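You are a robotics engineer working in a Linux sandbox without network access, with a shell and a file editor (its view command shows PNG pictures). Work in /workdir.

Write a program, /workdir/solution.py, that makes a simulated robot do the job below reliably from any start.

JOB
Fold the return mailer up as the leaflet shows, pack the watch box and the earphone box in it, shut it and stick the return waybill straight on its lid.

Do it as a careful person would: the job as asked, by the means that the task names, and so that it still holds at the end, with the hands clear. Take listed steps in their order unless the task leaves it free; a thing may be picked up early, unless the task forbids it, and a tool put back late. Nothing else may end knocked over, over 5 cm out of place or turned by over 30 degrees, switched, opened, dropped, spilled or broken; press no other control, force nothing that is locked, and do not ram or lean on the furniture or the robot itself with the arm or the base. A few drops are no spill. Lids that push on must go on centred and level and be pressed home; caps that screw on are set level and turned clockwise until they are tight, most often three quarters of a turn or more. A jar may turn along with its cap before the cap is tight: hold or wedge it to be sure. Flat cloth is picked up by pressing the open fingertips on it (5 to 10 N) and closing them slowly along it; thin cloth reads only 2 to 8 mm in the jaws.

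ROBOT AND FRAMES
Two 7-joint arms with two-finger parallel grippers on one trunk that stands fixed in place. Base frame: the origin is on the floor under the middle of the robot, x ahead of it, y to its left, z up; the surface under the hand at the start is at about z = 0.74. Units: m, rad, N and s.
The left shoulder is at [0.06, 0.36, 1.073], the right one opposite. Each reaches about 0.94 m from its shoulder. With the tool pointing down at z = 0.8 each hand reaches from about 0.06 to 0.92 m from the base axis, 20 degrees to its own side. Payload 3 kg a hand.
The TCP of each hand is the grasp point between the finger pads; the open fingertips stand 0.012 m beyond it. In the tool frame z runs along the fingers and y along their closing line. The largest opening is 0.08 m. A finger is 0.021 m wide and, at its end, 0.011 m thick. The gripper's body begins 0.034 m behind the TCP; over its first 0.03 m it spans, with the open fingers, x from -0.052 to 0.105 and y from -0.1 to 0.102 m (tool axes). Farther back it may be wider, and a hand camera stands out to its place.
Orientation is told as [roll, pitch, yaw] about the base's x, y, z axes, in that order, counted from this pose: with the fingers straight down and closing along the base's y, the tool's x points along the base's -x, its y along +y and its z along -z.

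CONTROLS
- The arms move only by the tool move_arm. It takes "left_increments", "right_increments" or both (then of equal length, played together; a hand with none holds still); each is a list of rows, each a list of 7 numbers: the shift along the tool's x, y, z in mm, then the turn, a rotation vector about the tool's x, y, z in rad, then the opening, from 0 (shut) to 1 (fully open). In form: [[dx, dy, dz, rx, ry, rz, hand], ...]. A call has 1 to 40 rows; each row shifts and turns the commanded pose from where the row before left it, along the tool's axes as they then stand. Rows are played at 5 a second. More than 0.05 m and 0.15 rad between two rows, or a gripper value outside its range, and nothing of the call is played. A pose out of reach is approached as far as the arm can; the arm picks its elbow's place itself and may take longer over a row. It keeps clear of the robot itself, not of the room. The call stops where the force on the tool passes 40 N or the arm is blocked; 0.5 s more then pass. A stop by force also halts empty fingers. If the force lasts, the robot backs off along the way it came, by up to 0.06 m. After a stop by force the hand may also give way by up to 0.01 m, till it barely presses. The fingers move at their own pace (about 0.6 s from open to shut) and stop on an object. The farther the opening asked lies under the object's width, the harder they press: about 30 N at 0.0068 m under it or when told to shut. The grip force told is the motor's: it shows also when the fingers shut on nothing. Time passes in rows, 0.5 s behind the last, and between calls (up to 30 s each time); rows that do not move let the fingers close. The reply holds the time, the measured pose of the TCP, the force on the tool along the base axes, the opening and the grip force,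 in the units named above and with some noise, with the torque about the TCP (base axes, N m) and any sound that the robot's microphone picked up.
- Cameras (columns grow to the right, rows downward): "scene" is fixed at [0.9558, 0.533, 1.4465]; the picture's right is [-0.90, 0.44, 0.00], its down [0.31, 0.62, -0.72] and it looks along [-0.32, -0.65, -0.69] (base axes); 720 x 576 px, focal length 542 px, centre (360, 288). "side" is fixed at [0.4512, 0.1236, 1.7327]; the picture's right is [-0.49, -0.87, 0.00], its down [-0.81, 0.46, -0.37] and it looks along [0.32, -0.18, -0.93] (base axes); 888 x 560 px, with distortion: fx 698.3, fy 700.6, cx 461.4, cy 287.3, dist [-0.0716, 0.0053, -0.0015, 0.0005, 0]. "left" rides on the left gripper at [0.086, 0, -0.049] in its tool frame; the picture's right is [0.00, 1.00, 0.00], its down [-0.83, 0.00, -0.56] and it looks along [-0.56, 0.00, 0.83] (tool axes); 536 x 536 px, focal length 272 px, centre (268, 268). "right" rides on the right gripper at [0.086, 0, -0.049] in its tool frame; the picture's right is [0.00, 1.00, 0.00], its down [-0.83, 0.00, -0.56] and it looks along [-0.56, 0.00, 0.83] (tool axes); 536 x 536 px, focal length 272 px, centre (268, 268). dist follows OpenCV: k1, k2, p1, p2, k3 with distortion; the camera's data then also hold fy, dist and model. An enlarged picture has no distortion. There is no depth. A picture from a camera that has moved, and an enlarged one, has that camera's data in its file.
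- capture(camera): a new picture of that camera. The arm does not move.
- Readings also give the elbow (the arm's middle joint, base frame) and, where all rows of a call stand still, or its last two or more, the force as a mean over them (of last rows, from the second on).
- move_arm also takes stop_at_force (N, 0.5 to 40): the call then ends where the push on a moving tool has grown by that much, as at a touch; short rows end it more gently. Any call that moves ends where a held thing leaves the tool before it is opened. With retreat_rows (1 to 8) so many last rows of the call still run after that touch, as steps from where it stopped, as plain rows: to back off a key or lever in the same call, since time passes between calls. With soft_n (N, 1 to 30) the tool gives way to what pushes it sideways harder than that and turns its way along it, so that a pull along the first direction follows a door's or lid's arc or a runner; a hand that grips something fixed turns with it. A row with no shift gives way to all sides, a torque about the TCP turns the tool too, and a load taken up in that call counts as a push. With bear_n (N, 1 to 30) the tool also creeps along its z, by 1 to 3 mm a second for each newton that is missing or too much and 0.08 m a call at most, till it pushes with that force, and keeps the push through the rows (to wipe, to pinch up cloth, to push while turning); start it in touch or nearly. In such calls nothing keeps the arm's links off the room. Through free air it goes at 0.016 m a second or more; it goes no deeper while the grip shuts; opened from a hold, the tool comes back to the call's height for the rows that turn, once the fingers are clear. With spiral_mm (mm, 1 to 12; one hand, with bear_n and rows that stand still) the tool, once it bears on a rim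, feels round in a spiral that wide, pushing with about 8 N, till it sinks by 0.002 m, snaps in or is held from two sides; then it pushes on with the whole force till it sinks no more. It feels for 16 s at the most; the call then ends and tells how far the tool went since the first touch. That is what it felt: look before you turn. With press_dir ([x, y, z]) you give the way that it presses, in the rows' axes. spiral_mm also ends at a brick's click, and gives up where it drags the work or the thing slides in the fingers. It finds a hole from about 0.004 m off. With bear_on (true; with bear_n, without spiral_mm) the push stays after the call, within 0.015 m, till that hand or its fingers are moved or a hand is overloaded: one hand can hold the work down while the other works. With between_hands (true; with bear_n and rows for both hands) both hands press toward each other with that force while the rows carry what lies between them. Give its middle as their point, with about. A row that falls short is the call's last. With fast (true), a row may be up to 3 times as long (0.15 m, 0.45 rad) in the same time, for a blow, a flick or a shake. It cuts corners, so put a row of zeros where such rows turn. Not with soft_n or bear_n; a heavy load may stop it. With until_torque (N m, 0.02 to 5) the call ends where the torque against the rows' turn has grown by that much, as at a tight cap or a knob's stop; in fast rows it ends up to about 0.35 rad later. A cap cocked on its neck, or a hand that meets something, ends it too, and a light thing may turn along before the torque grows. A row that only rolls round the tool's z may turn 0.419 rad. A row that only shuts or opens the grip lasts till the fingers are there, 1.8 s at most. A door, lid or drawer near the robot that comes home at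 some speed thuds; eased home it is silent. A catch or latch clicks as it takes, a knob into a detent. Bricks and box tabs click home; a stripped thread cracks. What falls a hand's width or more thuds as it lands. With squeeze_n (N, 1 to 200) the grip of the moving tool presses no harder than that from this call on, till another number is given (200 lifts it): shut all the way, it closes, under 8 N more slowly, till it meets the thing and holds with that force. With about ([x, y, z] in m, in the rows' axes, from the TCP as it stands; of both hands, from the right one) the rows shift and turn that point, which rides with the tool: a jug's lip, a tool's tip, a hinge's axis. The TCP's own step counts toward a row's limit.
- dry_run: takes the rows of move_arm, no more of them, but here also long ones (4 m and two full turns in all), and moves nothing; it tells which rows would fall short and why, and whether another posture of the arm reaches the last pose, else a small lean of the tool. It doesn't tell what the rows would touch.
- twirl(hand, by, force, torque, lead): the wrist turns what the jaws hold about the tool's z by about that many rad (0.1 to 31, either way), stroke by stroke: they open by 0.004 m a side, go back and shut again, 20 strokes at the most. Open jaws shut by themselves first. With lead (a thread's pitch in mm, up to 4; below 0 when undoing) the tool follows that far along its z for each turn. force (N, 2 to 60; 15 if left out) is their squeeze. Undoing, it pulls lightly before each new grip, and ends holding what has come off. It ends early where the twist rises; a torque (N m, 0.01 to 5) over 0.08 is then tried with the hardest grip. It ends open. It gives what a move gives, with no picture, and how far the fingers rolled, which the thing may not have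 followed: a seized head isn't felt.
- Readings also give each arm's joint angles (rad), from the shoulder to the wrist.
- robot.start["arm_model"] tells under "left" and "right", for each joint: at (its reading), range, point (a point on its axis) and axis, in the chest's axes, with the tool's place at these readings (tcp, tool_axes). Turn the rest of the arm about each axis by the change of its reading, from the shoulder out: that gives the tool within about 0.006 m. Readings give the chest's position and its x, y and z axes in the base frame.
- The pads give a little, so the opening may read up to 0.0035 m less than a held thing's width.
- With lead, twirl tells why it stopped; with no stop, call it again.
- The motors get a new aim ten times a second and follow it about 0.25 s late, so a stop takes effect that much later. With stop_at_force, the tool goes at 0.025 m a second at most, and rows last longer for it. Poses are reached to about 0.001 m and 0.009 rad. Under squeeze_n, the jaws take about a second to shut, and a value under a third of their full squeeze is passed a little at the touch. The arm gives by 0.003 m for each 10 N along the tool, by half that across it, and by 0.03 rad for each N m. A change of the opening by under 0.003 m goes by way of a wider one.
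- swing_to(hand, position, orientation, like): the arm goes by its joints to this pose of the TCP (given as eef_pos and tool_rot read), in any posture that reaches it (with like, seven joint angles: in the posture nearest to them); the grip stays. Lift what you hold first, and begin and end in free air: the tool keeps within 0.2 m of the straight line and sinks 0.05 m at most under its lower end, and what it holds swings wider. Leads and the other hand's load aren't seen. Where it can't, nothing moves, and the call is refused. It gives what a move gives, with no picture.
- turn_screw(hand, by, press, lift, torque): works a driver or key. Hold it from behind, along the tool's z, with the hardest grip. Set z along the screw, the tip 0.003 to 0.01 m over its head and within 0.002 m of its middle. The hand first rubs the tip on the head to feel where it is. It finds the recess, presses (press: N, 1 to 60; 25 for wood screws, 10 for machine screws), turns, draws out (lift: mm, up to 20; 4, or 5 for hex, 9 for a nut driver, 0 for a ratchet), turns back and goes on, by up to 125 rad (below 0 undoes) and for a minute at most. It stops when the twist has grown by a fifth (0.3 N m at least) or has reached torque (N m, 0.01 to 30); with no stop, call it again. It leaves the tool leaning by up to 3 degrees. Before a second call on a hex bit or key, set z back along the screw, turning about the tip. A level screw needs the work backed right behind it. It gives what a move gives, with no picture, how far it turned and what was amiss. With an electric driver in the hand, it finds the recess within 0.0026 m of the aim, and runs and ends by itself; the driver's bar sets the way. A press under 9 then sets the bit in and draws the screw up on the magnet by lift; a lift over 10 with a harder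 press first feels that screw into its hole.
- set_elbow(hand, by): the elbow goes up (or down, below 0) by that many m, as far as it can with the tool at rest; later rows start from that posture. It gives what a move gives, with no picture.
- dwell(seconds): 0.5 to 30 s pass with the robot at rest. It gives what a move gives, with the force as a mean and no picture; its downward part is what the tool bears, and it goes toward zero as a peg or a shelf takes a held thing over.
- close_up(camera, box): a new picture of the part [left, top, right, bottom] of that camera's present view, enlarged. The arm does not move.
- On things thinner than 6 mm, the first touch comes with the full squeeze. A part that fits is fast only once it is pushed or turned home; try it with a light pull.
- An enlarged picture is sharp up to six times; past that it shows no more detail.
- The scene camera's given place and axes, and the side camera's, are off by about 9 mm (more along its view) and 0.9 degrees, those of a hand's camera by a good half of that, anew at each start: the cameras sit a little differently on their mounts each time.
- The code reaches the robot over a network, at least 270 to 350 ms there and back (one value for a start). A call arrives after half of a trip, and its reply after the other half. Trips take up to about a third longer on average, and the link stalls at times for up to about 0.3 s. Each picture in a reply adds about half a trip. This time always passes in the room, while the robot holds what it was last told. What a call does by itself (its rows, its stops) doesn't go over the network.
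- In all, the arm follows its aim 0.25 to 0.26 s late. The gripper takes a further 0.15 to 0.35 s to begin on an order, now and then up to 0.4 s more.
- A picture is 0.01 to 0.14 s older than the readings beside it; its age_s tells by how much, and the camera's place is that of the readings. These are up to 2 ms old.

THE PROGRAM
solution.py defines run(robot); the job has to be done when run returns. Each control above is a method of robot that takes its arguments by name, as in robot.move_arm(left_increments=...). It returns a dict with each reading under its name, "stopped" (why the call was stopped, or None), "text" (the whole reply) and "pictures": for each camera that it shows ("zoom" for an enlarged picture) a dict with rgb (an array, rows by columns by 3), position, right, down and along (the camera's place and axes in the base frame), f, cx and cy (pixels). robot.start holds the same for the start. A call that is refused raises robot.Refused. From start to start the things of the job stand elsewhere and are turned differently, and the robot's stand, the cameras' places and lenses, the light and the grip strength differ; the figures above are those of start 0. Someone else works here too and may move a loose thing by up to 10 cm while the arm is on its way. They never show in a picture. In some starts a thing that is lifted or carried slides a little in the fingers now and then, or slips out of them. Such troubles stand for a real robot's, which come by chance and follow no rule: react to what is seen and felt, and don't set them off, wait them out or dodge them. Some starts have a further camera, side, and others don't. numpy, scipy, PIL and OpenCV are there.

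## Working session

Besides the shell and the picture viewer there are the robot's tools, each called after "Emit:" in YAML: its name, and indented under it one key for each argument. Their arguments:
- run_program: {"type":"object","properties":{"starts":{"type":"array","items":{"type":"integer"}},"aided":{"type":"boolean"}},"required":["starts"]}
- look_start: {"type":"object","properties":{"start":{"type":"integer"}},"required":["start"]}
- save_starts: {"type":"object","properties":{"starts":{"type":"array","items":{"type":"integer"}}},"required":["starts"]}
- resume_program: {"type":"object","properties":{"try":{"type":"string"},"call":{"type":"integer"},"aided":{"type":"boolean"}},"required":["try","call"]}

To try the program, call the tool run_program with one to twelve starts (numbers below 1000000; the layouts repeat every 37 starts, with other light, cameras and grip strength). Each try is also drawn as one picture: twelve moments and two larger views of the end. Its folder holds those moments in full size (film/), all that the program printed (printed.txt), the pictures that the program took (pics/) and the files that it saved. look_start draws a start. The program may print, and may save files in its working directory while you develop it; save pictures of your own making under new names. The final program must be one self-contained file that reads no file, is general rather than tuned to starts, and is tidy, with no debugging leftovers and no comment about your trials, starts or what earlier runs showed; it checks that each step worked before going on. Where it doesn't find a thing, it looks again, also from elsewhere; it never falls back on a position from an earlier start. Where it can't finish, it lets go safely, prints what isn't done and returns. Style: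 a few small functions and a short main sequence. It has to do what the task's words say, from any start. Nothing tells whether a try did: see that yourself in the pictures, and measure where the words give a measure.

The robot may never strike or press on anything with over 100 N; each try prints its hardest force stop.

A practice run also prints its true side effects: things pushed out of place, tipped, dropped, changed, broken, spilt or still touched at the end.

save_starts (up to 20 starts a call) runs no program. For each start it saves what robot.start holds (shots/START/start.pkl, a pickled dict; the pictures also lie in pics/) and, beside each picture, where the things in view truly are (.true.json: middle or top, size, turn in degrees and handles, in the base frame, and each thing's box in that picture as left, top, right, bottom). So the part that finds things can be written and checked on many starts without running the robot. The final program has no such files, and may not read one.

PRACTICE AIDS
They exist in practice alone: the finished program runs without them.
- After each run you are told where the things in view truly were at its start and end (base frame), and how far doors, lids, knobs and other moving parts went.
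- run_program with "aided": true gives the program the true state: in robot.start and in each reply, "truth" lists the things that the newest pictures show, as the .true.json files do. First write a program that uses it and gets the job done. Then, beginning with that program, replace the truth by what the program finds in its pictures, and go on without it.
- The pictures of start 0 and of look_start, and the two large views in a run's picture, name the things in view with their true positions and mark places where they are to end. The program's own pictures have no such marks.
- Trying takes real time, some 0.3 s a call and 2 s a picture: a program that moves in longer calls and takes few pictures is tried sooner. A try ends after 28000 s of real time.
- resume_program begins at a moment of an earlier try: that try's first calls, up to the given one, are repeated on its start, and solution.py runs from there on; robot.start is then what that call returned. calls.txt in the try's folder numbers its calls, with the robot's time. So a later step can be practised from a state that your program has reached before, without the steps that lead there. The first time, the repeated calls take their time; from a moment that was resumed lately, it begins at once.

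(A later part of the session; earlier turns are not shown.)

```bash
cd /workdir; cat > /tmp/a.py <<'E'
import json,pickle,glob
import numpy as np
from PIL import Image, ImageDraw
for s in range(37):
    st=pickle.load(open(f'shots/{s}/start.pkl','rb'))
    T={}
    for f in glob.glob(f'shots/{s}/pics/*.true.json'):
        for t in json.load(open(f))['things']: T[t['name']]=t
    m=T['return mailer']
    print(s,list(st['pictures']),len(T))
    for n in ['return mailer','return mailer inside','watch box','earphone box','return waybill','label feeder']:
        if n in T:
            t=T[n]; print('    ',n,t.get('centre',t.get('top')),t['size'],t['yaw'])
    print('     other',[k for k in T if not k.startswith('return') and k not in ('watch box','earphone box','label feeder')], st['left_eef_pos'], st['right_eef_pos'], st['chest position'])
ims=[]
for k in range(0,37,12):
    W=Image.new('RGB',(4*500,3*400))
    for i,s in enumerate(range(k,min(k+12,37))):
        im=Image.open(f'shots/{s}/pics/000_scene.png').convert('RGB').resize((500,400))
        ImageDraw.Draw(im).text((5,5),str(s),fill='yellow')
        W.paste(im,(i%4*500,i//4*400))
    W.save(f'/tmp/sc{k}.png')
E
python3 /tmp/a.py
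```

```text
0 ['scene', 'right', 'left', 'side'] 16
     return mailer [0.68, -0.09, 0.741] [0.206, 0.123, 0.003] 127.0
     return mailer inside [0.677, -0.092, 0.743] [0.162, 0.096] 127.0
     watch box [0.6, 0.166, 0.749] [0.125, 0.05, 0.019] 156.0
     earphone box [0.859, 0.243, 0.749] [0.085, 0.052, 0.018] -158.0
     return waybill [0.744, -0.408, 0.815] [0.06, 0.102, 0.0] -79.0
     label feeder [0.776, -0.402, 0.777] [0.12, 0.118, 0.075] -79.0
     other [] [0.49, 0.1766, 1.0374] [0.5484, -0.3173, 1.0441] [-0.0001, -0.0, 1.073]
1 ['scene', 'right', 'left', 'side'] 16
     return mailer [0.477, 0.107, 0.741] [0.206, 0.123, 0.003] -94.0
     return mailer inside [0.481, 0.107, 0.743] [0.162, 0.096] -94.0
     watch box [0.553, 0.363, 0.749] [0.125, 0.05, 0.019] 151.0
     earphone box [0.801, 0.32, 0.749] [0.085, 0.052, 0.018] -166.0
     return waybill [0.514, -0.309, 0.815] [0.06, 0.102, 0.0] -57.0
     label feeder [0.541, -0.292, 0.777] [0.12, 0.118, 0.075] -57.0
     other [] [0.4489, 0.2919, 1.0628] [0.5857, -0.1623, 1.0579] [0.0001, 0.0001, 1.0729]
2 ['scene', 'right', 'left', 'side'] 16
     return mailer [0.473, 0.023, 0.741] [0.206, 0.123, 0.003] -97.0
     return mailer inside [0.477, 0.023, 0.743] [0.162, 0.096] -97.0
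     watch box [0.385, 0.329, 0.749] [0.125, 0.05, 0.019] 9.0
     earphone box [0.608, 0.309, 0.749] [0.085, 0.052, 0.018] -155.0
     return waybill [0.398, -0.351, 0.815] [0.06, 0.102, 0.0] -68.0
     other [] [0.5138, 0.2424, 1.0484] [0.6294, -0.1354, 1.0711] [-0.0, -0.0001, 1.0731]
3 ['scene', 'right', 'left', 'side'] 16
     return mailer [0.565, 0.059, 0.741] [0.206, 0.123, 0.003] -114.0
     return mailer inside [0.569, 0.057, 0.743] [0.162, 0.096] -114.0
     watch box [0.533, 0.363, 0.749] [0.125, 0.05, 0.019] 18.0
     earphone box [0.752, 0.315, 0.749] [0.085, 0.052, 0.018] 99.0
     return waybill [0.629, -0.26, 0.815] [0.06, 0.102, 0.0] -113.0
     label feeder [0.658, -0.273, 0.777] [0.12, 0.118, 0.075] -113.0
     other ['lock lead'] [0.4573, 0.3538, 1.0389] [0.506, -0.1675, 1.0036] [-0.0, 0.0, 1.0731]
4 ['scene', 'right', 'left', 'side'] 16
     return mailer [0.499, 0.021, 0.741] [0.206, 0.123, 0.003] -70.0
     return mailer inside [0.503, 0.022, 0.743] [0.162, 0.096] -70.0
     watch box [0.459, 0.367, 0.749] [0.125, 0.05, 0.019] -58.0
     earphone box [0.705, 0.338, 0.749] [0.085, 0.052, 0.018] 96.0
     return waybill [0.476, -0.28, 0.815] [0.06, 0.102, 0.0] -89.0
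     label feeder [0.508, -0.279, 0.777] [0.12, 0.118, 0.075] -89.0
     other [] [0.4765, 0.2379, 1.0589] [0.5485, -0.1267, 1.0297] [-0.0001, 0.0001, 1.0732]
5 ['scene', 'right', 'left', 'side'] 16
     return mailer [0.462, -0.039, 0.741] [0.206, 0.123, 0.003] -56.0
     return mailer inside [0.465, -0.037, 0.743] [0.162, 0.096] -56.0
     watch box [0.392, 0.245, 0.749] [0.125, 0.05, 0.019] 0.0
     earphone box [0.608, 0.276, 0.749] [0.085, 0.052, 0.018] -66.0
     return waybill [0.412, -0.412, 0.815] [0.06, 0.102, 0.0] -96.0
     other [] [0.5466, 0.2582, 0.9885] [0.5378, -0.2056, 1.0712] [-0.0, 0.0001, 1.073]
6 ['scene', 'right', 'left', 'side'] 16
     return mailer [0.508, -0.125, 0.741] [0.206, 0.123, 0.003] -117.0
     return mailer inside [0.511, -0.126, 0.743] [0.162, 0.096] -117.0
     watch box [0.621, 0.16, 0.749] [0.125, 0.05, 0.019] -16.0
     earphone box [0.773, 0.001, 0.749] [0.085, 0.052, 0.018] 39.0
     return waybill [0.509, -0.471, 0.815] [0.06, 0.102, 0.0] -108.0
     label feeder [0.54, -0.481, 0.777] [0.12, 0.118, 0.075] -108.0
     other [] [0.4084, 0.0433, 1.0683] [0.4737, -0.2584, 1.0534] [0.0001, -0.0, 1.073]
7 ['scene', 'right', 'left', 'side'] 16
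     return mailer [0.508, -0.102, 0.741] [0.206, 0.123, 0.003] -126.0
     return mailer inside [0.512, -0.104, 0.743] [0.162, 0.096] -126.0
     watch box [0.426, 0.156, 0.749] [0.125, 0.05, 0.019] -12.0
     earphone box [0.737, 0.133, 0.749] [0.085, 0.052, 0.018] -135.0
     return waybill [0.432, -0.48, 0.815] [0.06, 0.102, 0.0] -123.0
     label feeder [0.459, -0.497, 0.777] [0.12, 0.118, 0.075] -123.0
     other [] [0.555, 0.1285, 1.0276] [0.561, -0.3129, 1.0227] [0.0002, -0.0001, 1.0731]
8 ['scene', 'right', 'left', 'side'] 16
     return mailer [0.493, -0.069, 0.741] [0.206, 0.123, 0.003] -84.0
     return mailer inside [0.497, -0.068, 0.743] [0.162, 0.096] -84.0
     watch box [0.542, 0.225, 0.749] [0.125, 0.05, 0.019] 176.0
     earphone box [0.746, 0.151, 0.749] [0.085, 0.052, 0.018] -129.0
     return waybill [0.499, -0.422, 0.815] [0.06, 0.102, 0.0] -123.0
     label feeder [0.526, -0.439, 0.777] [0.12, 0.118, 0.075] -123.0
     other [] [0.5438, 0.2208, 1.0264] [0.5579, -0.3216, 1.0465] [0.0, 0.0001, 1.0728]
9 ['scene', 'right', 'left', 'side'] 16
     return mailer [0.57, -0.094, 0.741] [0.206, 0.123, 0.003] -114.0
     return mailer inside [0.573, -0.096, 0.743] [0.162, 0.096] -114.0
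     watch box [0.533, 0.163, 0.749] [0.125, 0.05, 0.019] 2.0
     earphone box [0.805, 0.052, 0.749] [0.085, 0.052, 0.018] 159.0
     return waybill [0.674, -0.464, 0.815] [0.06, 0.102, 0.0] -53.0
     label feeder [0.699, -0.445, 0.777] [0.12, 0.118, 0.075] -53.0
     other [] [0.6674, 0.1824, 1.0647] [0.456, -0.3377, 0.9904] [0.0, 0.0002, 1.0732]
10 ['scene', 'right', 'left', 'side'] 16
     return mailer [0.539, -0.048, 0.741] [0.206, 0.123, 0.003] -109.0
     return mailer inside [0.543, -0.05, 0.743] [0.162, 0.096] -109.0
     watch box [0.529, 0.264, 0.749] [0.125, 0.05, 0.019] 16.0
     earphone box [0.706, 0.189, 0.749] [0.085, 0.052, 0.018] -89.0
     return waybill [0.458, -0.39, 0.815] [0.06, 0.102, 0.0] -70.0
     other [] [0.5303, 0.202, 0.9838] [0.5574, -0.1921, 1.0688] [0.0, 0.0001, 1.073]
11 ['scene', 'right', 'left', 'side'] 16
     return mailer [0.449, -0.095, 0.741] [0.206, 0.123, 0.003] -87.0
     return mailer inside [0.453, -0.095, 0.743] [0.162, 0.096] -87.0
     watch box [0.397, 0.199, 0.749] [0.125, 0.05, 0.019] -148.0
     earphone box [0.679, 0.141, 0.749] [0.085, 0.052, 0.018] -178.0
     return waybill [0.482, -0.415, 0.815] [0.06, 0.102, 0.0] -69.0
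     label feeder [0.512, -0.404, 0.777] [0.12, 0.118, 0.075] -69.0
     other ['barrel plug'] [0.4965, 0.1358, 1.0053] [0.5196, -0.3604, 0.9927] [0.0001, 0.0001, 1.073]
12 ['scene', 'right', 'left', 'side'] 16
     return mailer [0.497, 0.003, 0.741] [0.206, 0.123, 0.003] -125.0
     return mailer inside [0.501, 0.001, 0.743] [0.162, 0.096] -125.0
     watch box [0.404, 0.278, 0.749] [0.125, 0.05, 0.019] 76.0
     earphone box [0.697, 0.276, 0.749] [0.085, 0.052, 0.018] 123.0
     return waybill [0.504, -0.332, 0.815] [0.06, 0.102, 0.0] -82.0
     label feeder [0.536, -0.328, 0.777] [0.12, 0.118, 0.075] -82.0
     other ['barrel plug'] [0.4511, 0.2707, 1.0683] [0.5302, -0.2386, 0.9856] [-0.0001, -0.0001, 1.0732]
13 ['scene', 'right', 'left', 'side'] 16
     return mailer [0.466, -0.021, 0.741] [0.206, 0.123, 0.003] -108.0
     return mailer inside [0.47, -0.022, 0.743] [0.162, 0.096] -108.0
     watch box [0.486, 0.256, 0.749] [0.125, 0.05, 0.019] -174.0
     earphone box [0.708, 0.173, 0.749] [0.085, 0.052, 0.018] -6.0
     return waybill [0.444, -0.402, 0.815] [0.06, 0.102, 0.0] -58.0
     label feeder [0.471, -0.385, 0.777] [0.12, 0.118, 0.075] -58.0
     other [] [0.5904, 0.2444, 1.0162] [0.5029, -0.2148, 1.0834] [-0.0001, 0.0001, 1.0731]
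14 ['scene', 'right', 'left', 'side'] 16
     return mailer [0.467, -0.16, 0.741] [0.206, 0.123, 0.003] -78.0
     return mailer inside [0.471, -0.159, 0.743] [0.162, 0.096] -78.0
     watch box [0.51, 0.178, 0.749] [0.125, 0.05, 0.019] 9.0
     earphone box [0.661, 0.112, 0.749] [0.085, 0.052, 0.018] -177.0
     return waybill [0.6, -0.396, 0.815] [0.06, 0.102, 0.0] -108.0
     label feeder [0.631, -0.406, 0.777] [0.12, 0.118, 0.075] -108.0
     other [] [0.4788, 0.0777, 1.0151] [0.5538, -0.4092, 0.9963] [-0.0001, 0.0001, 1.0731]
15 ['scene', 'right', 'left', 'side'] 16
     return mailer [0.48, 0.016, 0.741] [0.206, 0.123, 0.003] -106.0
     return mailer inside [0.483, 0.015, 0.743] [0.162, 0.096] -106.0
     watch box [0.405, 0.319, 0.749] [0.125, 0.05, 0.019] -52.0
     earphone box [0.705, 0.181, 0.749] [0.085, 0.052, 0.018] 102.0
     return waybill [0.607, -0.296, 0.815] [0.06, 0.102, 0.0] -107.0
     label feeder [0.638, -0.306, 0.777] [0.12, 0.118, 0.075] -107.0
     other [] [0.5136, 0.2232, 1.0842] [0.5668, -0.1935, 1.054] [0.0001, -0.0001, 1.073]
16 ['scene', 'right', 'left', 'side'] 16
     return mailer [0.551, -0.019, 0.741] [0.206, 0.123, 0.003] -69.0
     return mailer inside [0.554, -0.018, 0.743] [0.162, 0.096] -69.0
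     watch box [0.432, 0.28, 0.749] [0.125, 0.05, 0.019] -87.0
     earphone box [0.663, 0.326, 0.749] [0.085, 0.052, 0.018] -19.0
     return waybill [0.483, -0.33, 0.815] [0.06, 0.102, 0.0] -97.0
     label feeder [0.515, -0.334, 0.777] [0.12, 0.118, 0.075] -97.0
     other [] [0.4697, 0.24, 1.0229] [0.5944, -0.2679, 1.0412] [0.0002, -0.0001, 1.0729]
17 ['scene', 'right', 'left', 'side'] 16
     return mailer [0.496, -0.049, 0.741] [0.206, 0.123, 0.003] -85.0
     return mailer inside [0.5, -0.049, 0.743] [0.162, 0.096] -85.0
     watch box [0.57, 0.255, 0.749] [0.125, 0.05, 0.019] -16.0
     earphone box [0.752, 0.164, 0.749] [0.085, 0.052, 0.018] -120.0
     return waybill [0.515, -0.358, 0.815] [0.06, 0.102, 0.0] -88.0
     label feeder [0.547, -0.357, 0.777] [0.12, 0.118, 0.075] -88.0
     other [] [0.6227, 0.1892, 0.9758] [0.5318, -0.2371, 1.0652] [-0.0, -0.0001, 1.073]
18 ['scene', 'right', 'left', 'side'] 16
     return mailer [0.496, -0.078, 0.741] [0.206, 0.123, 0.003] -78.0
     return mailer inside [0.5, -0.077, 0.743] [0.162, 0.096] -78.0
     watch box [0.576, 0.244, 0.749] [0.125, 0.05, 0.019] -14.0
     earphone box [0.766, 0.207, 0.749] [0.085, 0.052, 0.018] -161.0
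     return waybill [0.681, -0.351, 0.815] [0.06, 0.102, 0.0] -96.0
     label feeder [0.712, -0.354, 0.777] [0.12, 0.118, 0.075] -96.0
     other [] [0.5759, 0.1965, 1.0776] [0.5254, -0.2127, 1.0082] [0.0001, 0.0, 1.073]
19 ['scene', 'right', 'left', 'side'] 16
     return mailer [0.583, -0.059, 0.741] [0.206, 0.123, 0.003] -79.0
     return mailer inside [0.587, -0.058, 0.743] [0.162, 0.096] -79.0
     watch box [0.546, 0.245, 0.749] [0.125, 0.05, 0.019] -171.0
     earphone box [0.714, 0.194, 0.749] [0.085, 0.052, 0.018] 11.0
     return waybill [0.627, -0.372, 0.815] [0.06, 0.102, 0.0] -126.0
     label feeder [0.653, -0.391, 0.777] [0.12, 0.118, 0.075] -126.0
     other [] [0.6078, 0.2919, 1.0211] [0.5815, -0.294, 1.049] [-0.0, -0.0001, 1.073]
20 ['scene', 'right', 'left', 'side'] 16
     return mailer [0.484, 0.057, 0.741] [0.206, 0.123, 0.003] -98.0
     return mailer inside [0.488, 0.056, 0.743] [0.162, 0.096] -98.0
     watch box [0.465, 0.345, 0.749] [0.125, 0.05, 0.019] 0.0
     earphone box [0.648, 0.263, 0.749] [0.085, 0.052, 0.018] -157.0
     return waybill [0.408, -0.291, 0.815] [0.06, 0.102, 0.0] -75.0
     label feeder [0.439, -0.283, 0.777] [0.12, 0.118, 0.075] -75.0
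     other [] [0.5339, 0.3943, 1.0563] [0.5083, -0.1691, 1.076] [0.0001, 0.0001, 1.073]
21 ['scene', 'right', 'left', 'side'] 16
     return mailer [0.557, 0.044, 0.741] [0.206, 0.123, 0.003] -90.0
     return mailer inside [0.561, 0.044, 0.743] [0.162, 0.096] -90.0
     watch box [0.499, 0.354, 0.749] [0.125, 0.05, 0.019] 91.0
     earphone box [0.827, 0.243, 0.749] [0.085, 0.052, 0.018] -148.0
     return waybill [0.709, -0.242, 0.815] [0.06, 0.102, 0.0] -80.0
     label feeder [0.741, -0.237, 0.777] [0.12, 0.118, 0.075] -80.0
     other [] [0.5896, 0.2888, 1.0279] [0.6005, -0.1716, 1.0014] [0.0001, 0.0001, 1.0729]
22 ['scene', 'right', 'left', 'side'] 16
     return mailer [0.57, 0.057, 0.741] [0.206, 0.123, 0.003] -88.0
     return mailer inside [0.574, 0.057, 0.743] [0.162, 0.096] -88.0
     watch box [0.58, 0.36, 0.749] [0.125, 0.05, 0.019] -90.0
     earphone box [0.729, 0.338, 0.749] [0.085, 0.052, 0.018] 105.0
     return waybill [0.628, -0.32, 0.815] [0.06, 0.102, 0.0] -75.0
     other [] [0.4545, 0.2485, 0.9997] [0.5556, -0.0949, 1.0326] [-0.0001, 0.0, 1.073]
23 ['scene', 'right', 'left', 'side'] 16
     return mailer [0.517, -0.11, 0.741] [0.206, 0.123, 0.003] -79.0
     return mailer inside [0.521, -0.109, 0.743] [0.162, 0.096] -79.0
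     watch box [0.453, 0.195, 0.749] [0.125, 0.05, 0.019] 3.0
     earphone box [0.598, 0.172, 0.749] [0.085, 0.052, 0.018] 109.0
     return waybill [0.644, -0.446, 0.815] [0.06, 0.102, 0.0] -69.0
     label feeder [0.674, -0.434, 0.777] [0.12, 0.118, 0.075] -69.0
     other [] [0.6348, 0.1352, 1.0146] [0.5488, -0.3521, 1.0393] [-0.0001, 0.0001, 1.073]
24 ['scene', 'right', 'left', 'side'] 16
     return mailer [0.577, 0.038, 0.741] [0.206, 0.123, 0.003] -70.0
     return mailer inside [0.58, 0.04, 0.743] [0.162, 0.096] -70.0
     watch box [0.59, 0.356, 0.749] [0.125, 0.05, 0.019] 2.0
     earphone box [0.733, 0.341, 0.749] [0.085, 0.052, 0.018] -106.0
     return waybill [0.579, -0.307, 0.815] [0.06, 0.102, 0.0] -71.0
     label feeder [0.609, -0.297, 0.777] [0.12, 0.118, 0.075] -71.0
     other [] [0.4973, 0.3186, 0.9849] [0.6057, -0.1865, 1.0301] [-0.0001, -0.0, 1.0731]
25 ['scene', 'right', 'left', 'side'] 16
     return mailer [0.468, -0.038, 0.741] [0.206, 0.123, 0.003] -116.0
     return mailer inside [0.472, -0.04, 0.743] [0.162, 0.096] -116.0
     watch box [0.502, 0.283, 0.749] [0.125, 0.05, 0.019] -7.0
     earphone box [0.681, 0.139, 0.749] [0.085, 0.052, 0.018] -157.0
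     return waybill [0.624, -0.382, 0.815] [0.06, 0.102, 0.0] -80.0
     other [] [0.526, 0.2318, 0.9823] [0.5056, -0.175, 1.0593] [0.0, -0.0001, 1.0729]
26 ['scene', 'right', 'left', 'side'] 16
     return mailer [0.5, -0.155, 0.741] [0.206, 0.123, 0.003] -108.0
     return mailer inside [0.504, -0.156, 0.743] [0.162, 0.096] -108.0
     watch box [0.72, 0.077, 0.749] [0.125, 0.05, 0.019] 139.0
     earphone box [0.466, 0.127, 0.749] [0.085, 0.052, 0.018] 113.0
     return waybill [0.548, -0.521, 0.815] [0.06, 0.102, 0.0] -77.0
     other [] [0.6878, 0.0935, 1.0042] [0.4337, -0.3049, 1.0443] [0.0001, 0.0, 1.0729]
27 ['scene', 'right', 'left', 'side'] 16
     return mailer [0.437, -0.061, 0.741] [0.206, 0.123, 0.003] -91.0
     return mailer inside [0.441, -0.061, 0.743] [0.162, 0.096] -91.0
     watch box [0.523, 0.268, 0.749] [0.125, 0.05, 0.019] 73.0
     earphone box [0.721, 0.178, 0.749] [0.085, 0.052, 0.018] -1.0
     return waybill [0.441, -0.419, 0.815] [0.06, 0.102, 0.0] -56.0
     label feeder [0.467, -0.401, 0.777] [0.12, 0.118, 0.075] -56.0
     other [] [0.5015, 0.1523, 1.0286] [0.4846, -0.2314, 0.9889] [0.0, 0.0, 1.0728]
28 ['scene', 'right', 'left', 'side'] 16
     return mailer [0.474, 0.011, 0.741] [0.206, 0.123, 0.003] -96.0
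     return mailer inside [0.478, 0.011, 0.743] [0.162, 0.096] -96.0
     watch box [0.45, 0.3, 0.749] [0.125, 0.05, 0.019] 34.0
     earphone box [0.764, 0.292, 0.749] [0.085, 0.052, 0.018] -32.0
     return waybill [0.534, -0.35, 0.815] [0.06, 0.102, 0.0] -92.0
     label feeder [0.566, -0.351, 0.777] [0.12, 0.118, 0.075] -92.0
     other ['leaflet'] [0.5703, 0.3712, 1.0179] [0.6498, -0.1704, 1.0005] [-0.0, -0.0, 1.0729]
29 ['scene', 'right', 'left', 'side'] 16
     return mailer [0.532, -0.06, 0.741] [0.206, 0.123, 0.003] -93.0
     return mailer inside [0.536, -0.06, 0.743] [0.162, 0.096] -93.0
     watch box [0.548, 0.223, 0.749] [0.125, 0.05, 0.019] 19.0
     earphone box [0.749, 0.187, 0.749] [0.085, 0.052, 0.018] 8.0
     return waybill [0.644, -0.45, 0.815] [0.06, 0.102, 0.0] -70.0
     other [] [0.4979, 0.1674, 1.0781] [0.4918, -0.1897, 1.0268] [0.0001, -0.0001, 1.073]
30 ['scene', 'right', 'left', 'side'] 16
     return mailer [0.452, -0.113, 0.741] [0.206, 0.123, 0.003] -69.0
     return mailer inside [0.456, -0.112, 0.743] [0.162, 0.096] -69.0
     watch box [0.49, 0.206, 0.749] [0.125, 0.05, 0.019] 11.0
     earphone box [0.669, 0.168, 0.749] [0.085, 0.052, 0.018] -124.0
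     return waybill [0.599, -0.42, 0.815] [0.06, 0.102, 0.0] -66.0
     label feeder [0.628, -0.407, 0.777] [0.12, 0.118, 0.075] -66.0
     other [] [0.6165, 0.2381, 1.0414] [0.469, -0.2183, 0.985] [-0.0001, -0.0001, 1.073]
31 ['scene', 'right', 'left', 'side'] 16
     return mailer [0.525, -0.177, 0.741] [0.206, 0.123, 0.003] -60.0
     return mailer inside [0.528, -0.175, 0.743] [0.162, 0.096] -60.0
     watch box [0.497, 0.168, 0.749] [0.125, 0.05, 0.019] 172.0
     earphone box [0.758, 0.137, 0.749] [0.085, 0.052, 0.018] 50.0
     return waybill [0.539, -0.493, 0.815] [0.06, 0.102, 0.0] -99.0
     label feeder [0.57, -0.499, 0.777] [0.12, 0.118, 0.075] -99.0
     other [] [0.6456, 0.1303, 1.031] [0.4649, -0.3626, 1.0333] [0.0001, -0.0001, 1.0731]
32 ['scene', 'right', 'left', 'side'] 16
     return mailer [0.431, -0.061, 0.741] [0.206, 0.123, 0.003] -110.0
     return mailer inside [0.435, -0.062, 0.743] [0.162, 0.096] -110.0
     watch box [0.681, 0.118, 0.749] [0.125, 0.05, 0.019] 169.0
     earphone box [0.645, 0.223, 0.749] [0.085, 0.052, 0.018] 8.0
     return waybill [0.502, -0.434, 0.815] [0.06, 0.102, 0.0] -74.0
     label feeder [0.533, -0.425, 0.777] [0.12, 0.118, 0.075] -74.0
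     other ['leaflet'] [0.6322, 0.1391, 1.078] [0.5995, -0.269, 1.0792] [-0.0001, 0.0001, 1.0729]
33 ['scene', 'right', 'left', 'side'] 16
     return mailer [0.506, 0.008, 0.741] [0.206, 0.123, 0.003] -109.0
     return mailer inside [0.51, 0.007, 0.743] [0.162, 0.096] -109.0
     watch box [0.53, 0.298, 0.749] [0.125, 0.05, 0.019] -14.0
     earphone box [0.684, 0.279, 0.749] [0.085, 0.052, 0.018] 142.0
     return waybill [0.58, -0.299, 0.815] [0.06, 0.102, 0.0] -75.0
     label feeder [0.611, -0.291, 0.777] [0.12, 0.118, 0.075] -75.0
     other ['barrel plug'] [0.5004, 0.2705, 1.0297] [0.626, -0.258, 1.0669] [-0.0, 0.0, 1.0729]
34 ['scene', 'right', 'left', 'side'] 16
     return mailer [0.414, -0.026, 0.741] [0.206, 0.123, 0.003] -120.0
     return mailer inside [0.418, -0.028, 0.743] [0.162, 0.096] -120.0
     watch box [0.412, 0.25, 0.749] [0.125, 0.05, 0.019] 174.0
     earphone box [0.7, 0.208, 0.749] [0.085, 0.052, 0.018] -99.0
     return waybill [0.403, -0.361, 0.815] [0.06, 0.102, 0.0] -100.0
     label feeder [0.434, -0.366, 0.777] [0.12, 0.118, 0.075] -100.0
     other [] [0.5178, 0.1708, 0.9952] [0.6264, -0.301, 1.0696] [-0.0, 0.0002, 1.073]
35 ['scene', 'right', 'left', 'side'] 16
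     return mailer [0.608, -0.071, 0.741] [0.206, 0.123, 0.003] -123.0
     return mailer inside [0.611, -0.073, 0.743] [0.162, 0.096] -123.0
     watch box [0.52, 0.157, 0.749] [0.125, 0.05, 0.019] 90.0
     earphone box [0.75, 0.181, 0.749] [0.085, 0.052, 0.018] 14.0
     return waybill [0.726, -0.466, 0.815] [0.06, 0.102, 0.0] -113.0
     other [] [0.6421, 0.2394, 0.9838] [0.4963, -0.2275, 1.0302] [0.0002, -0.0003, 1.0731]
36 ['scene', 'right', 'left', 'side'] 16
     return mailer [0.475, -0.079, 0.741] [0.206, 0.123, 0.003] -95.0
     return mailer inside [0.479, -0.079, 0.743] [0.162, 0.096] -95.0
     watch box [0.448, 0.201, 0.749] [0.125, 0.05, 0.019] 17.0
     earphone box [0.77, 0.131, 0.749] [0.085, 0.052, 0.018] -93.0
     return waybill [0.485, -0.436, 0.815] [0.06, 0.102, 0.0] -104.0
     label feeder [0.516, -0.444, 0.777] [0.12, 0.118, 0.075] -104.0
     other [] [0.6445, 0.1328, 1.0371] [0.5252, -0.3309, 0.9966] [-0.0, 0.0, 1.073]
```

View /tmp/sc0.png

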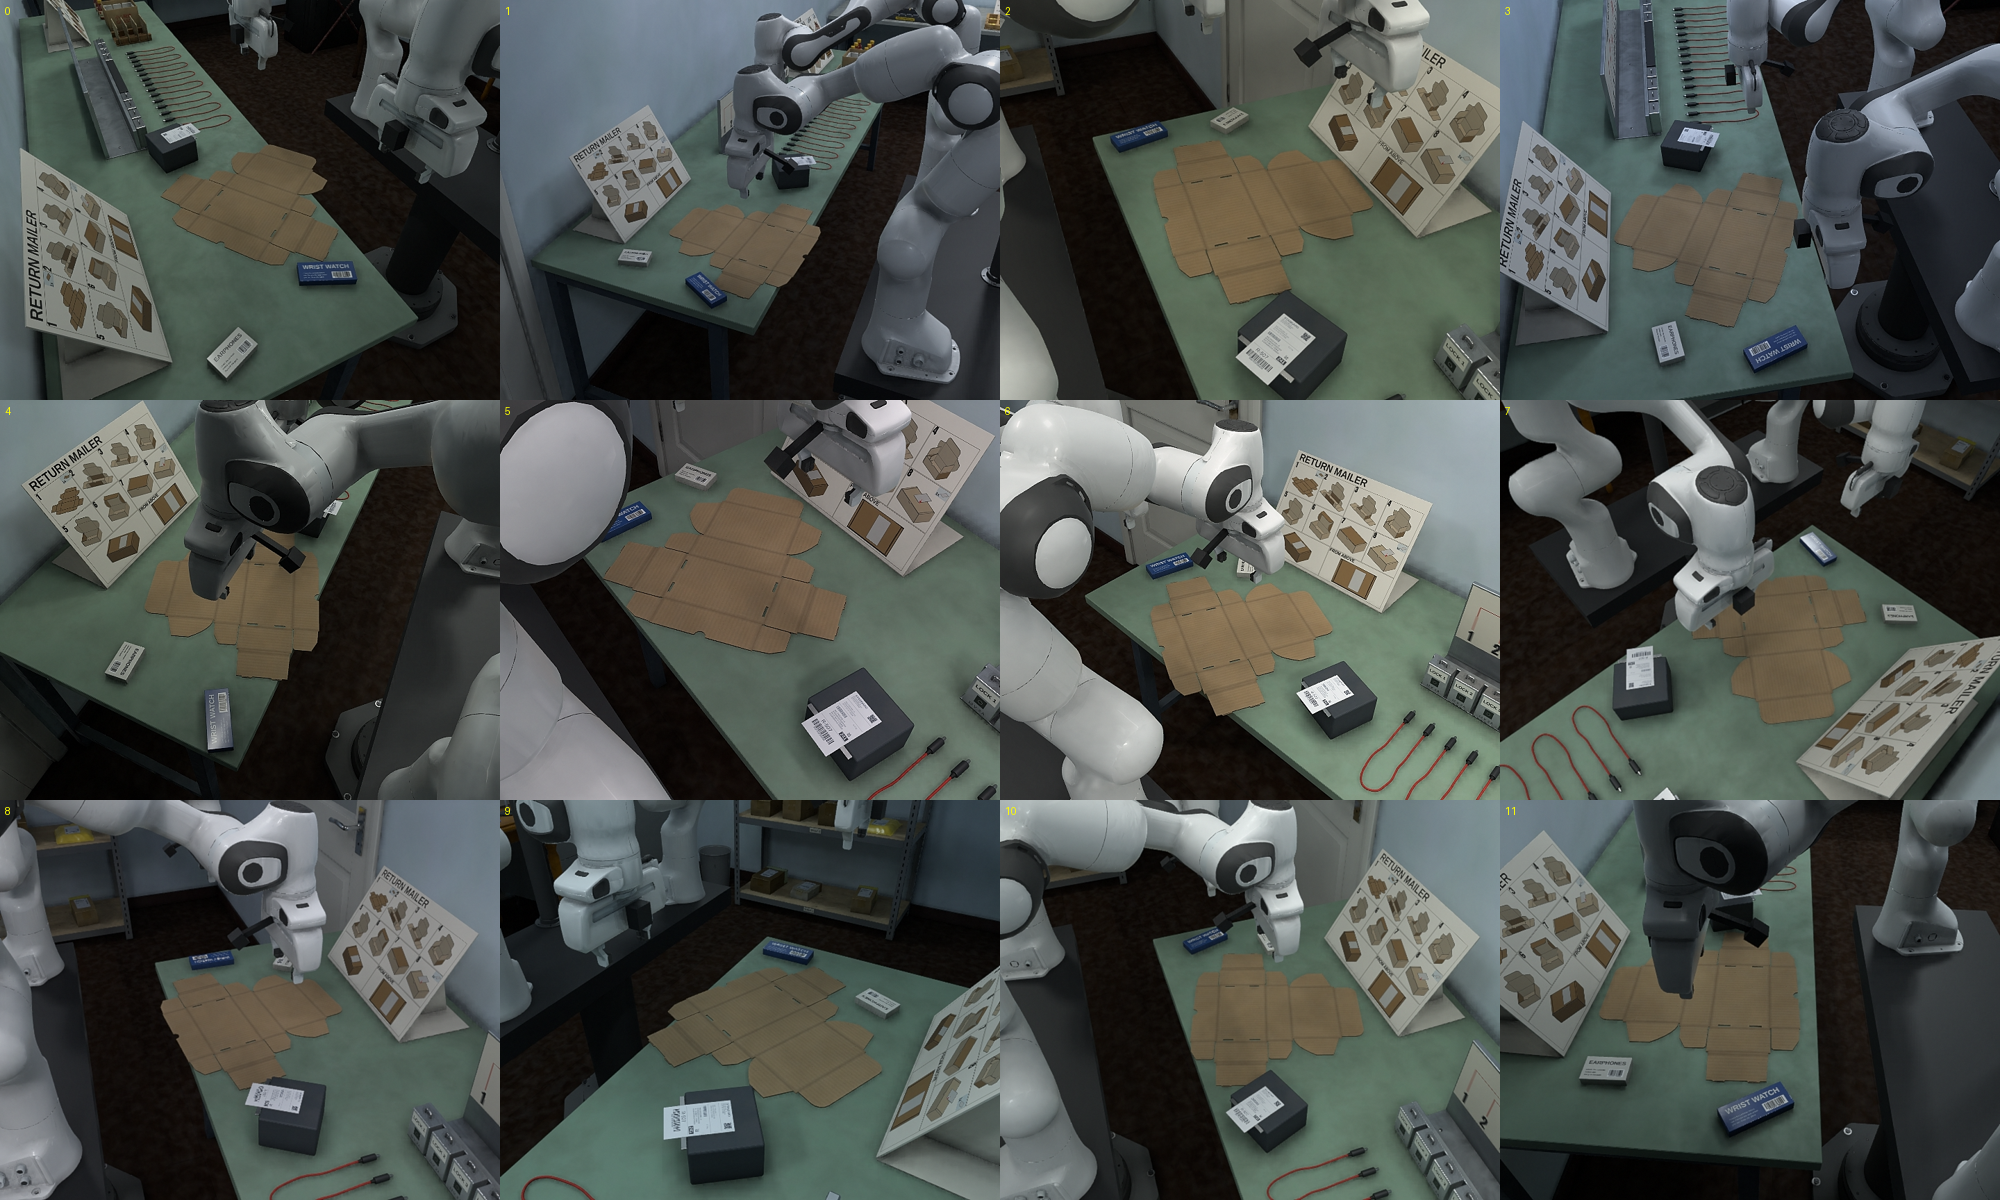

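Emit:
look_start:
  start: 37

```text
time: 0.0
left_eef_pos: [0.4917, 0.2133, 1.0596]
left_tool_rot: [0.0, 0.0, 0.0]
left_contact_force: [-0.1, -0.5, -0.4]
left_torque: [-0.01, 0.0, -0.02]
left_grip_width: 0.0803
left_gripper_force: 0.0
left_joint angles: [0.188, -0.262, 0.133, 2.388, 0.04, 1.014, 0.297]
left_elbow: [0.0539, 0.3501, 1.3987]
right_eef_pos: [0.5799, -0.2299, 1.0305]
right_tool_rot: [0.0, 0.0, 0.0]
right_contact_force: [-0.4, 0.3, -0.6]
right_torque: [0.01, -0.01, -0.01]
right_grip_width: 0.0798
right_gripper_force: 0.0
right_joint angles: [0.169, 0.009, 0.077, 2.168, 0.0, 0.965, 0.246]
right_elbow: [0.1428, -0.3381, 1.3878]
chest position: [0.0, -0.0001, 1.0728]
chest axes: [[1.0, 0.0004, 0.0], [-0.0004, 1.0, 0.0], [0.0, 0.0, 1.0]]
pictures: runs/003_start37/pics/000_scene.png, runs/003_start37/pics/000_right.png, runs/003_start37/pics/000_left.png, runs/003_start37/pics/000_side.png
```

View /workdir/runs/003_start37/pics/000_scene.png

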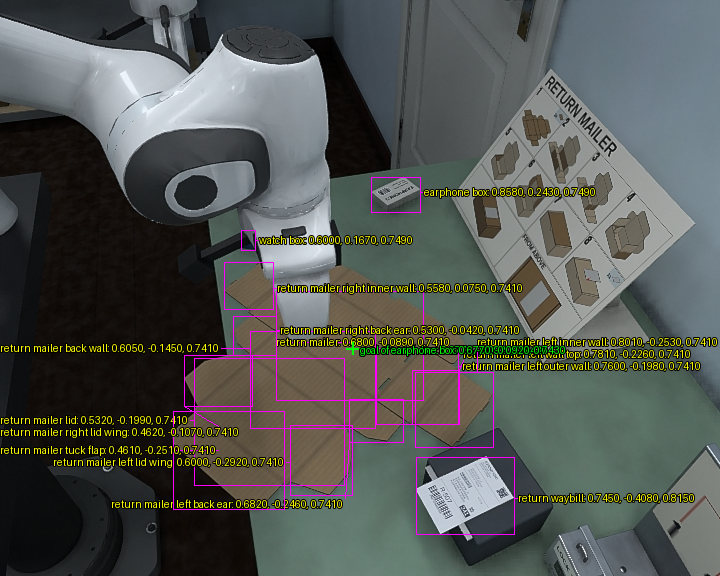

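```bash
cd /workdir; cat > /tmp/b.py <<'E'
import json,pickle,glob
import numpy as np
from collections import defaultdict
D=defaultdict(list)
for s in range(37):
    T={}
    for f in glob.glob(f'shots/{s}/pics/*.true.json'):
        for t in json.load(open(f))['things']: T[t['name']]=t
    m=T['return mailer']; a=np.radians(m['yaw']); c=np.array(m['centre'])
    R=np.array([[np.cos(a),-np.sin(a),0],[np.sin(a),np.cos(a),0],[0,0,1]])
    for n,t in T.items():
        if 'pivot' in t:
            h=t.get('handles',[[np.nan]*3])[0]
            D[n].append(np.r_[R.T@(t['centre']-c)*1000,R.T@(t['pivot']-c)*1000,R.T@(h-c)*1000,R.T@t['axis'],t['shut_open']])
        if n in('leaflet','lock lead','barrel plug'): print(s,t)
np.set_printoptions(precision=1,suppress=True,linewidth=200)
for n in sorted(D): print(f'{n:35s}',len(D[n]),np.mean(D[n],0))
E
python3 /tmp/b.py
cat > solution.py <<'E'
import numpy as np
from PIL import Image
def run(robot):
    print([k for k in dir(robot) if not k.startswith('_')])
    print(robot.start.get('truth'))
    for box in ([140,0,490,290],[150,90,270,210],[230,60,350,170],[300,20,420,130],[350,0,470,130],[190,150,340,280],[320,100,480,220]):
        r=robot.close_up(camera='side',box=box)
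        print(r['text'])
    r=robot.close_up(camera='side',box=[380,180,730,520])
    r=robot.close_up(camera='side',box=[580,130,720,260])
    r=robot.close_up(camera='scene',box=[200,165,300,260])
E
```

```text
3 {'name': 'lock lead', 'centre': [0.519, -0.434, 0.743], 'corners': [[0.44, -0.421, 0.742], [0.44, -0.452, 0.742], [0.613, -0.457, 0.746], [0.613, -0.41, 0.746]], 'top_z': 0.747}
11 {'name': 'barrel plug', 'centre': [0.534, -0.56, 0.746], 'size': [0.013, 0.013, 0.046], 'yaw': -90.0, 'tilt': 90, 'foot_top_z': [0.74, 0.753]}
12 {'name': 'barrel plug', 'centre': [0.584, -0.46, 0.746], 'size': [0.013, 0.013, 0.046], 'yaw': -90.0, 'tilt': 90, 'foot_top_z': [0.74, 0.753]}
28 {'name': 'leaflet', 'centre': [0.903, -0.01, 0.873], 'size': [0.42, 0.193, 0.265], 'yaw': -89.0, 'tilt': 0, 'foot_top_z': [0.74, 1.005], 'box': [0, 316, 184, 523]}
32 {'name': 'leaflet', 'centre': [0.866, -0.045, 0.873], 'size': [0.42, 0.193, 0.265], 'yaw': -91.0, 'tilt': 0, 'foot_top_z': [0.74, 1.005], 'box': [0, 247, 290, 475]}
33 {'name': 'barrel plug', 'centre': [0.584, -0.46, 0.746], 'size': [0.013, 0.013, 0.046], 'yaw': -90.0, 'tilt': 90, 'foot_top_z': [0.74, 0.753]}
return mailer back wall             14 [-0.1 93.2  0.   0.  61.5  0.   nan  nan  nan  1.   0.   0.  90.   0. ]
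return mailer front wall            12 [  0.2 -92.8   0.    0.  -61.4   0.    nan   nan   nan  -1.   -0.    0.   90.    0. ]
return mailer left back ear         27 [-127.4   91.6    0.   -99.9   93.6    0.  -149.5   87.7    0.    -0.     1.     0.    90.     0. ]
return mailer left front ear        18 [-127.4  -91.9    0.   -99.8  -94.     0.  -149.3  -88.1    0.    -0.     1.     0.    90.     0. ]
return mailer left inner wall       31 [-204.1   -0.1    0.  -173.2   -0.     0.  -227.4   -0.2    0.    -0.     1.     0.    90.     0. ]
return mailer left lid wing         14 [-115.5  185.5    0.   -91.9  182.8    0.  -137.8  198.3    0.    -0.     1.     0.    90.     0. ]
return mailer left outer wall       29 [-135.    -0.2    0.  -103.3   -0.2    0.     nan    nan    nan   -0.     1.     0.    90.     0. ]
return mailer left wall top         29 [-169.9   -0.2    0.  -166.3   -0.2    0.     nan    nan    nan   -0.     1.     0.    90.     0. ]
return mailer lid                   12 [ -0.4 184.3   0.   -0.2 124.4   0.    nan   nan   nan   1.    0.    0.   90.    0. ]
return mailer right back ear        34 [127.3  91.8   0.   99.8  93.8   0.  149.3  87.8   0.    0.   -1.    0.   90.    0. ]
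return mailer right front ear       23 [127.3 -91.9   0.   99.9 -94.    0.  149.4 -87.9   0.    0.   -1.    0.   90.    0. ]
return mailer right inner wall      33 [204.1  -0.1   0.  173.   -0.    0.  227.4  -0.    0.    0.   -1.    0.   90.    0. ]
return mailer right lid wing        22 [115.1 185.6   0.   91.9 182.7   0.  137.8 198.3   0.    0.   -1.    0.   90.    0. ]
return mailer right outer wall      33 [135.   -0.    0.  103.3  -0.    0.    nan   nan   nan   0.   -1.    0.   90.    0. ]
return mailer right wall top        33 [169.8   0.    0.  166.3  -0.1   0.    nan   nan   nan   0.   -1.    0.   90.    0. ]
return mailer tuck flap             8 [  0.1 272.    0.    0.1 244.    0.   -0.1 292.1   0.    1.    0.    0.   90.    0. ]
```

Emit:
run_program:
  starts: [0]
  aided: true

```text
start 0: the program ran to its end; ended at 6 s after 10 calls; force stops 0; side effects: none; picture: runs/004_start0/film.png
truly, at the start (base frame, m): return mailer middle [0.68, -0.09, 0.741], turned 127.0 degrees; watch box middle [0.6, 0.166, 0.749], turned 156.0 degrees; return mailer inside top [0.677, -0.092, 0.743], turned 127.0 degrees; earphone box middle [0.859, 0.243, 0.749], turned -158.0 degrees; return waybill middle [0.744, -0.408, 0.815], turned -79.0 degrees; return mailer left lid wing middle [0.599, -0.293, 0.741], turned to 0.0 degrees (shut 90.0, open 0.0); return mailer right inner wall middle [0.558, 0.075, 0.741], turned to 0.0 degrees (shut 90.0, open 0.0); return mailer tuck flap middle [0.461, -0.252, 0.741], turned to -0.0 degrees (shut 90.0, open 0.0); return mailer lid middle [0.532, -0.199, 0.741], turned to -0.0 degrees (shut 90.0, open 0.0); return mailer right wall top middle [0.579, 0.047, 0.741], turned to 0.0 degrees (shut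 90.0, open 0.0); return mailer left back ear middle [0.682, -0.246, 0.741], turned to 0.0 degrees (shut 90.0, open 0.0); return mailer back wall middle [0.605, -0.145, 0.741], turned to -0.0 degrees (shut 90.0, open 0.0); return mailer right outer wall middle [0.599, 0.019, 0.741], turned to 0.0 degrees (shut 90.0, open 0.0); label feeder middle [0.776, -0.402, 0.777], turned -79.0 degrees; return mailer right front ear middle [0.678, 0.067, 0.741], turned to -0.0 degrees (shut 90.0, open 0.0); return mailer right back ear middle [0.53, -0.042, 0.741], turned to 0.0 degrees (shut 90.0, open 0.0)
truly, at the end (base frame, m): return mailer middle [0.68, -0.09, 0.741], turned 127.0 degrees; watch box middle [0.6, 0.166, 0.749], turned 156.0 degrees; return mailer inside top [0.677, -0.092, 0.743], turned 127.0 degrees; earphone box middle [0.859, 0.243, 0.749], turned -158.0 degrees; return waybill middle [0.744, -0.408, 0.815], turned -79.0 degrees; return mailer left lid wing middle [0.599, -0.293, 0.741], turned to 0.0 degrees (shut 90.0, open 0.0); return mailer right inner wall middle [0.558, 0.075, 0.741], turned to 0.0 degrees (shut 90.0, open 0.0); return mailer tuck flap middle [0.461, -0.252, 0.741], turned to -0.0 degrees (shut 90.0, open 0.0); return mailer lid middle [0.532, -0.199, 0.741], turned to -0.0 degrees (shut 90.0, open 0.0); return mailer right wall top middle [0.579, 0.047, 0.741], turned to 0.0 degrees (shut 90.0, open 0.0); return mailer left back ear middle [0.682, -0.246, 0.741], turned to 0.0 degrees (shut 90.0, open 0.0); return mailer back wall middle [0.605, -0.145, 0.741], turned to -0.0 degrees (shut 90.0, open 0.0); return mailer right outer wall middle [0.599, 0.019, 0.741], turned to 0.0 degrees (shut 90.0, open 0.0); label feeder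 middle [0.776, -0.402, 0.777], turned -79.0 degrees; return mailer right front ear middle [0.678, 0.067, 0.741], turned to -0.0 degrees (shut 90.0, open 0.0); return mailer right back ear middle [0.53, -0.042, 0.741], turned to 0.0 degrees (shut 90.0, open 0.0)
truly, parts that move: return mailer left lid wing turns from 90 (shut) to 0 (open) degrees: 0 at the start, 0 to 0 on the way, 0 at the end; return mailer right inner wall turns from 90 (shut) to 0 (open) degrees: 0 at the start, 0 to 0 on the way, 0 at the end; return mailer tuck flap turns from 90 (shut) to 0 (open) degrees: -0 at the start, -0 to -0 on the way, -0 at the end; return mailer lid turns from 90 (shut) to 0 (open) degrees: -0 at the start, -0 to -0 on the way, -0 at the end; return mailer right wall top turns from 90 (shut) to 0 (open) degrees: 0 at the start, 0 to 0 on the way, 0 at the end; return mailer left back ear turns from 90 (shut) to 0 (open) degrees: 0 at the start, 0 to 0 on the way, 0 at the end; return mailer back wall turns from 90 (shut) to 0 (open) degrees: -0 at the start, -0 to -0 on the way, -0 at the end; return mailer right outer wall turns from 90 (shut) to 0 (open) degrees: 0 at the start, 0 to 0 on the way, 0 at the end
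.741], 'handles': [[0.603, -0.318, 0.741]], 'moves': 'turns', 'axis': [-0.8, -0.6, 0.0], 'pivot': [0.588, -0.272, 0.741], 'now': 0.0, 'shut_open': [90.0, 0.0]}, {'name': 'return mailer right inner wall', 'centre': [0.558, 0.075, 0.741], 'handles': [[0.544, 0.093, 0.741]], 'moves': 'turns', 'axis': [0.8, 0.6, 0.0], 'pivot': [0.577, 0.05, 0.741], 'now': 0.0, 'shut_open': [90.0, 0.0]}, {'name': 'return mailer tuck flap', 'centre': [0.461, -0.252, 0.741], 'handles': [[0.445, -0.264, 0.741]], 'moves': 'turns', 'axis': [-0.6, 0.8, 0.0], 'pivot': [0.484, -0.235, 0.741], 'now': -0.0, 'shut_open': [90.0, 0.0]}, {'name': 'return mailer lid', 'centre': [0.532, -0.199, 0.741], 'moves': 'turns', 'axis': [-0.6, 0.8, 0.0], 'pivot': [0.58, -0.164, 0.741], 'now': -0.0, 'shut_open': [90.0, 0.0]}, {'name': 'return mailer right wall top', 'centre': [0.579, 0.047, 0.741], 'moves': 'turns', 'axis': [0.8, 0.6, 0.0], 'pivot': [0.581, 0.044, 0.741], 'now': 0.0, 'shut_open': [90.0, 0.0]}, {'name': 'return mailer left back ear', 'centre': [0.682, -0.246, 0.741], 'handles': [[0.698, -0.262, 0.741]], 'moves': 'turns', 'axis': [-0.8, -0.6, 0.0], 'pivot': [0.664, -0.226, 0.741], 'now': 0.0, 'shut_open': [90.0, 0.0]}, {'name': 'return mailer back wall', 'centre': [0.605, -0.145, 0.741], 'moves': 'turns', 'axis': [-0.6, 0.8, 0.0], 'pivot': [0.63, -0.126, 0.741], 'now': -0.0, 'shut_open': [90.0, 0.0]}, {'name': 'return mailer right outer wall', 'centre': [0.599, 0.019, 0.741], 'moves': 'turns', 'axis': [0.8, 0.6, 0.0], 'pivot': [0.618, -0.007, 0.741], 'now': 0.0, 'shut_open': [90.0, 0.0]}, {'name': 'label feeder', 'centre': [0.776, -0.402, 0.777], 'size': [0.12, 0.118, 0.075], 'yaw': -79.0, 'tilt': 0, 'foot_top_z': [0.74, 0.815]}, {'name': 'return mailer right front ear', 'centre': [0.678, 0.067, 0.741],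 'handles': [[0.661, 0.083, 0.741]], 'moves': 'turns', 'axis': [0.8, 0.6, 0.0], 'pivot': [0.696, 0.047, 0.741], 'now': -0.0, 'shut_open': [90.0, 0.0]}, {'name': 'return mailer right back ear', 'centre': [0.53, -0.042, 0.741], 'handles': [[0.52, -0.022, 0.741]], 'moves': 'turns', 'axis': [0.8, 0.6, 0.0], 'pivot': [0.545, -0.065, 0.741], 'now': 0.0, 'shut_open': [90.0, 0.0]}]
1.89 times; it has an f, cx and cy of its own
4.57 times; it has an f, cx and cy of its own
5.00 times; it has an f, cx and cy of its own
4.99 times; it has an f, cx and cy of its own
4.24 times; it has an f, cx and cy of its own
4.28 times; it has an f, cx and cy of its own
4.65 times; it has an f, cx and cy of its own
```

```bash
cd /workdir; ls -R runs/004_start0; head -c 600 runs/004_start0/printed.txt; cat runs/004_start0/calls.txt; python3 -c "
from PIL import Image;import glob
for f in sorted(glob.glob('runs/004_start0/pics/*.png')): print(f,Image.open(f).size)"
```

```text
runs/004_start0:
calls.txt
film
film.png
pics
printed.txt
solution.py

runs/004_start0/film:
00_0s.png
01_0s.png
02_0s.png
03_6s.png
04_6s.png
05_6s.png
06_6s.png
07_6s.png
08_6s.png
09_6s.png
10_6s.png
11_6s.png

runs/004_start0/pics:
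000_left.json
000_left.png
000_right.json
000_right.png
000_scene.json
000_scene.png
000_side.json
000_side.png
001_zoom.json
001_zoom.png
002_zoom.json
002_zoom.png
003_zoom.json
003_zoom.png
004_zoom.json
004_zoom.png
005_zoom.json
005_zoom.png
006_zoom.json
006_zoom.png
007_zoom.json
007_zoom.png
008_zoom.json
008_zoom.png
009_zoom.json
009_zoom.png
010_zoom.json
010_zoom.png
['Refused', 'start']
[{'name': 'return mailer', 'centre': [0.68, -0.09, 0.741], 'size': [0.206, 0.123, 0.003], 'yaw': 127.0, 'tilt': 0, 'foot_top_z': [0.74, 0.743]}, {'name': 'watch box', 'centre': [0.6, 0.166, 0.749], 'size': [0.125, 0.05, 0.019], 'yaw': 156.0, 'tilt': 0, 'foot_top_z': [0.74, 0.759]}, {'name': 'return mailer inside', 'top': [0.677, -0.092, 0.743], 'size': [0.162, 0.096], 'yaw': 127.0}, {'name': 'earphone box', 'centre': [0.859, 0.243, 0.749], 'size': [0.085, 0.052, 0.018], 'yaw': -158.0, 'tilt': 0, 'foot_top_z': [0.74, 0.758]}, {'name': 'return waybill', 'centre': [0.744, -0.1 0.3 s close_up
2 0.9 s close_up
3 1.5 s close_up
4 2.0 s close_up
5 2.6 s close_up
6 3.2 s close_up
7 3.7 s close_up
8 4.3 s close_up
9 4.9 s close_up
10 5.4 s close_up
runs/004_start0/pics/000_left.png (536, 536)
runs/004_start0/pics/000_right.png (536, 536)
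runs/004_start0/pics/000_scene.png (720, 576)
runs/004_start0/pics/000_side.png (888, 560)
runs/004_start0/pics/001_zoom.png (888, 562)
runs/004_start0/pics/002_zoom.png (888, 562)
runs/004_start0/pics/003_zoom.png (888, 562)
runs/004_start0/pics/004_zoom.png (888, 562)
runs/004_start0/pics/005_zoom.png (888, 562)
runs/004_start0/pics/006_zoom.png (888, 562)
runs/004_start0/pics/007_zoom.png (888, 562)
runs/004_start0/pics/008_zoom.png (888, 562)
runs/004_start0/pics/009_zoom.png (888, 562)
runs/004_start0/pics/010_zoom.png (720, 576)
```

View /workdir/runs/004_start0/pics/001_zoom.png

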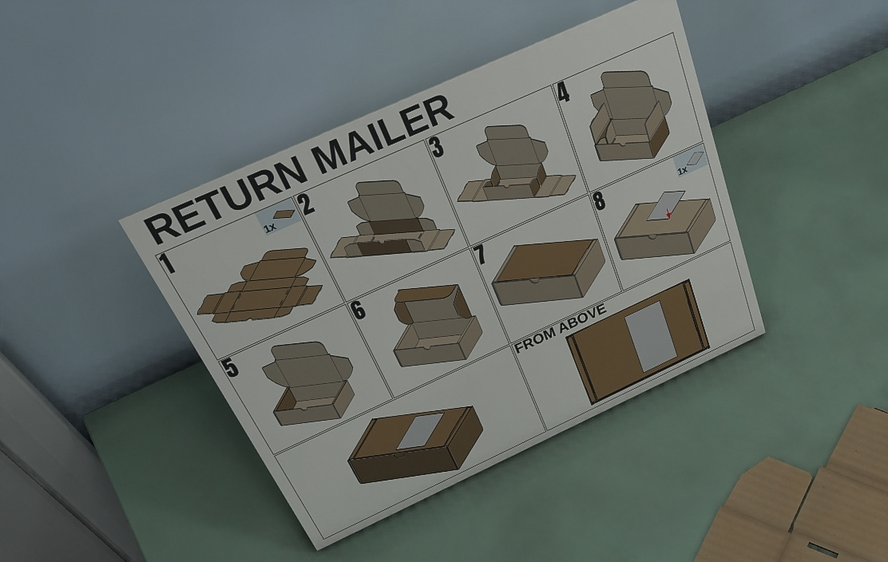

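```bash
cd /workdir; python3 -c "
from PIL import Image
W=Image.new('RGB',(1776,1686))
for i,k in enumerate([2,3,4,5,6,7]):
    W.paste(Image.open(f'runs/004_start0/pics/{k:03d}_zoom.png'),(i%2*888,i//2*562))
W.save('/tmp/leaf.png')"
```

```text
(no output)
```

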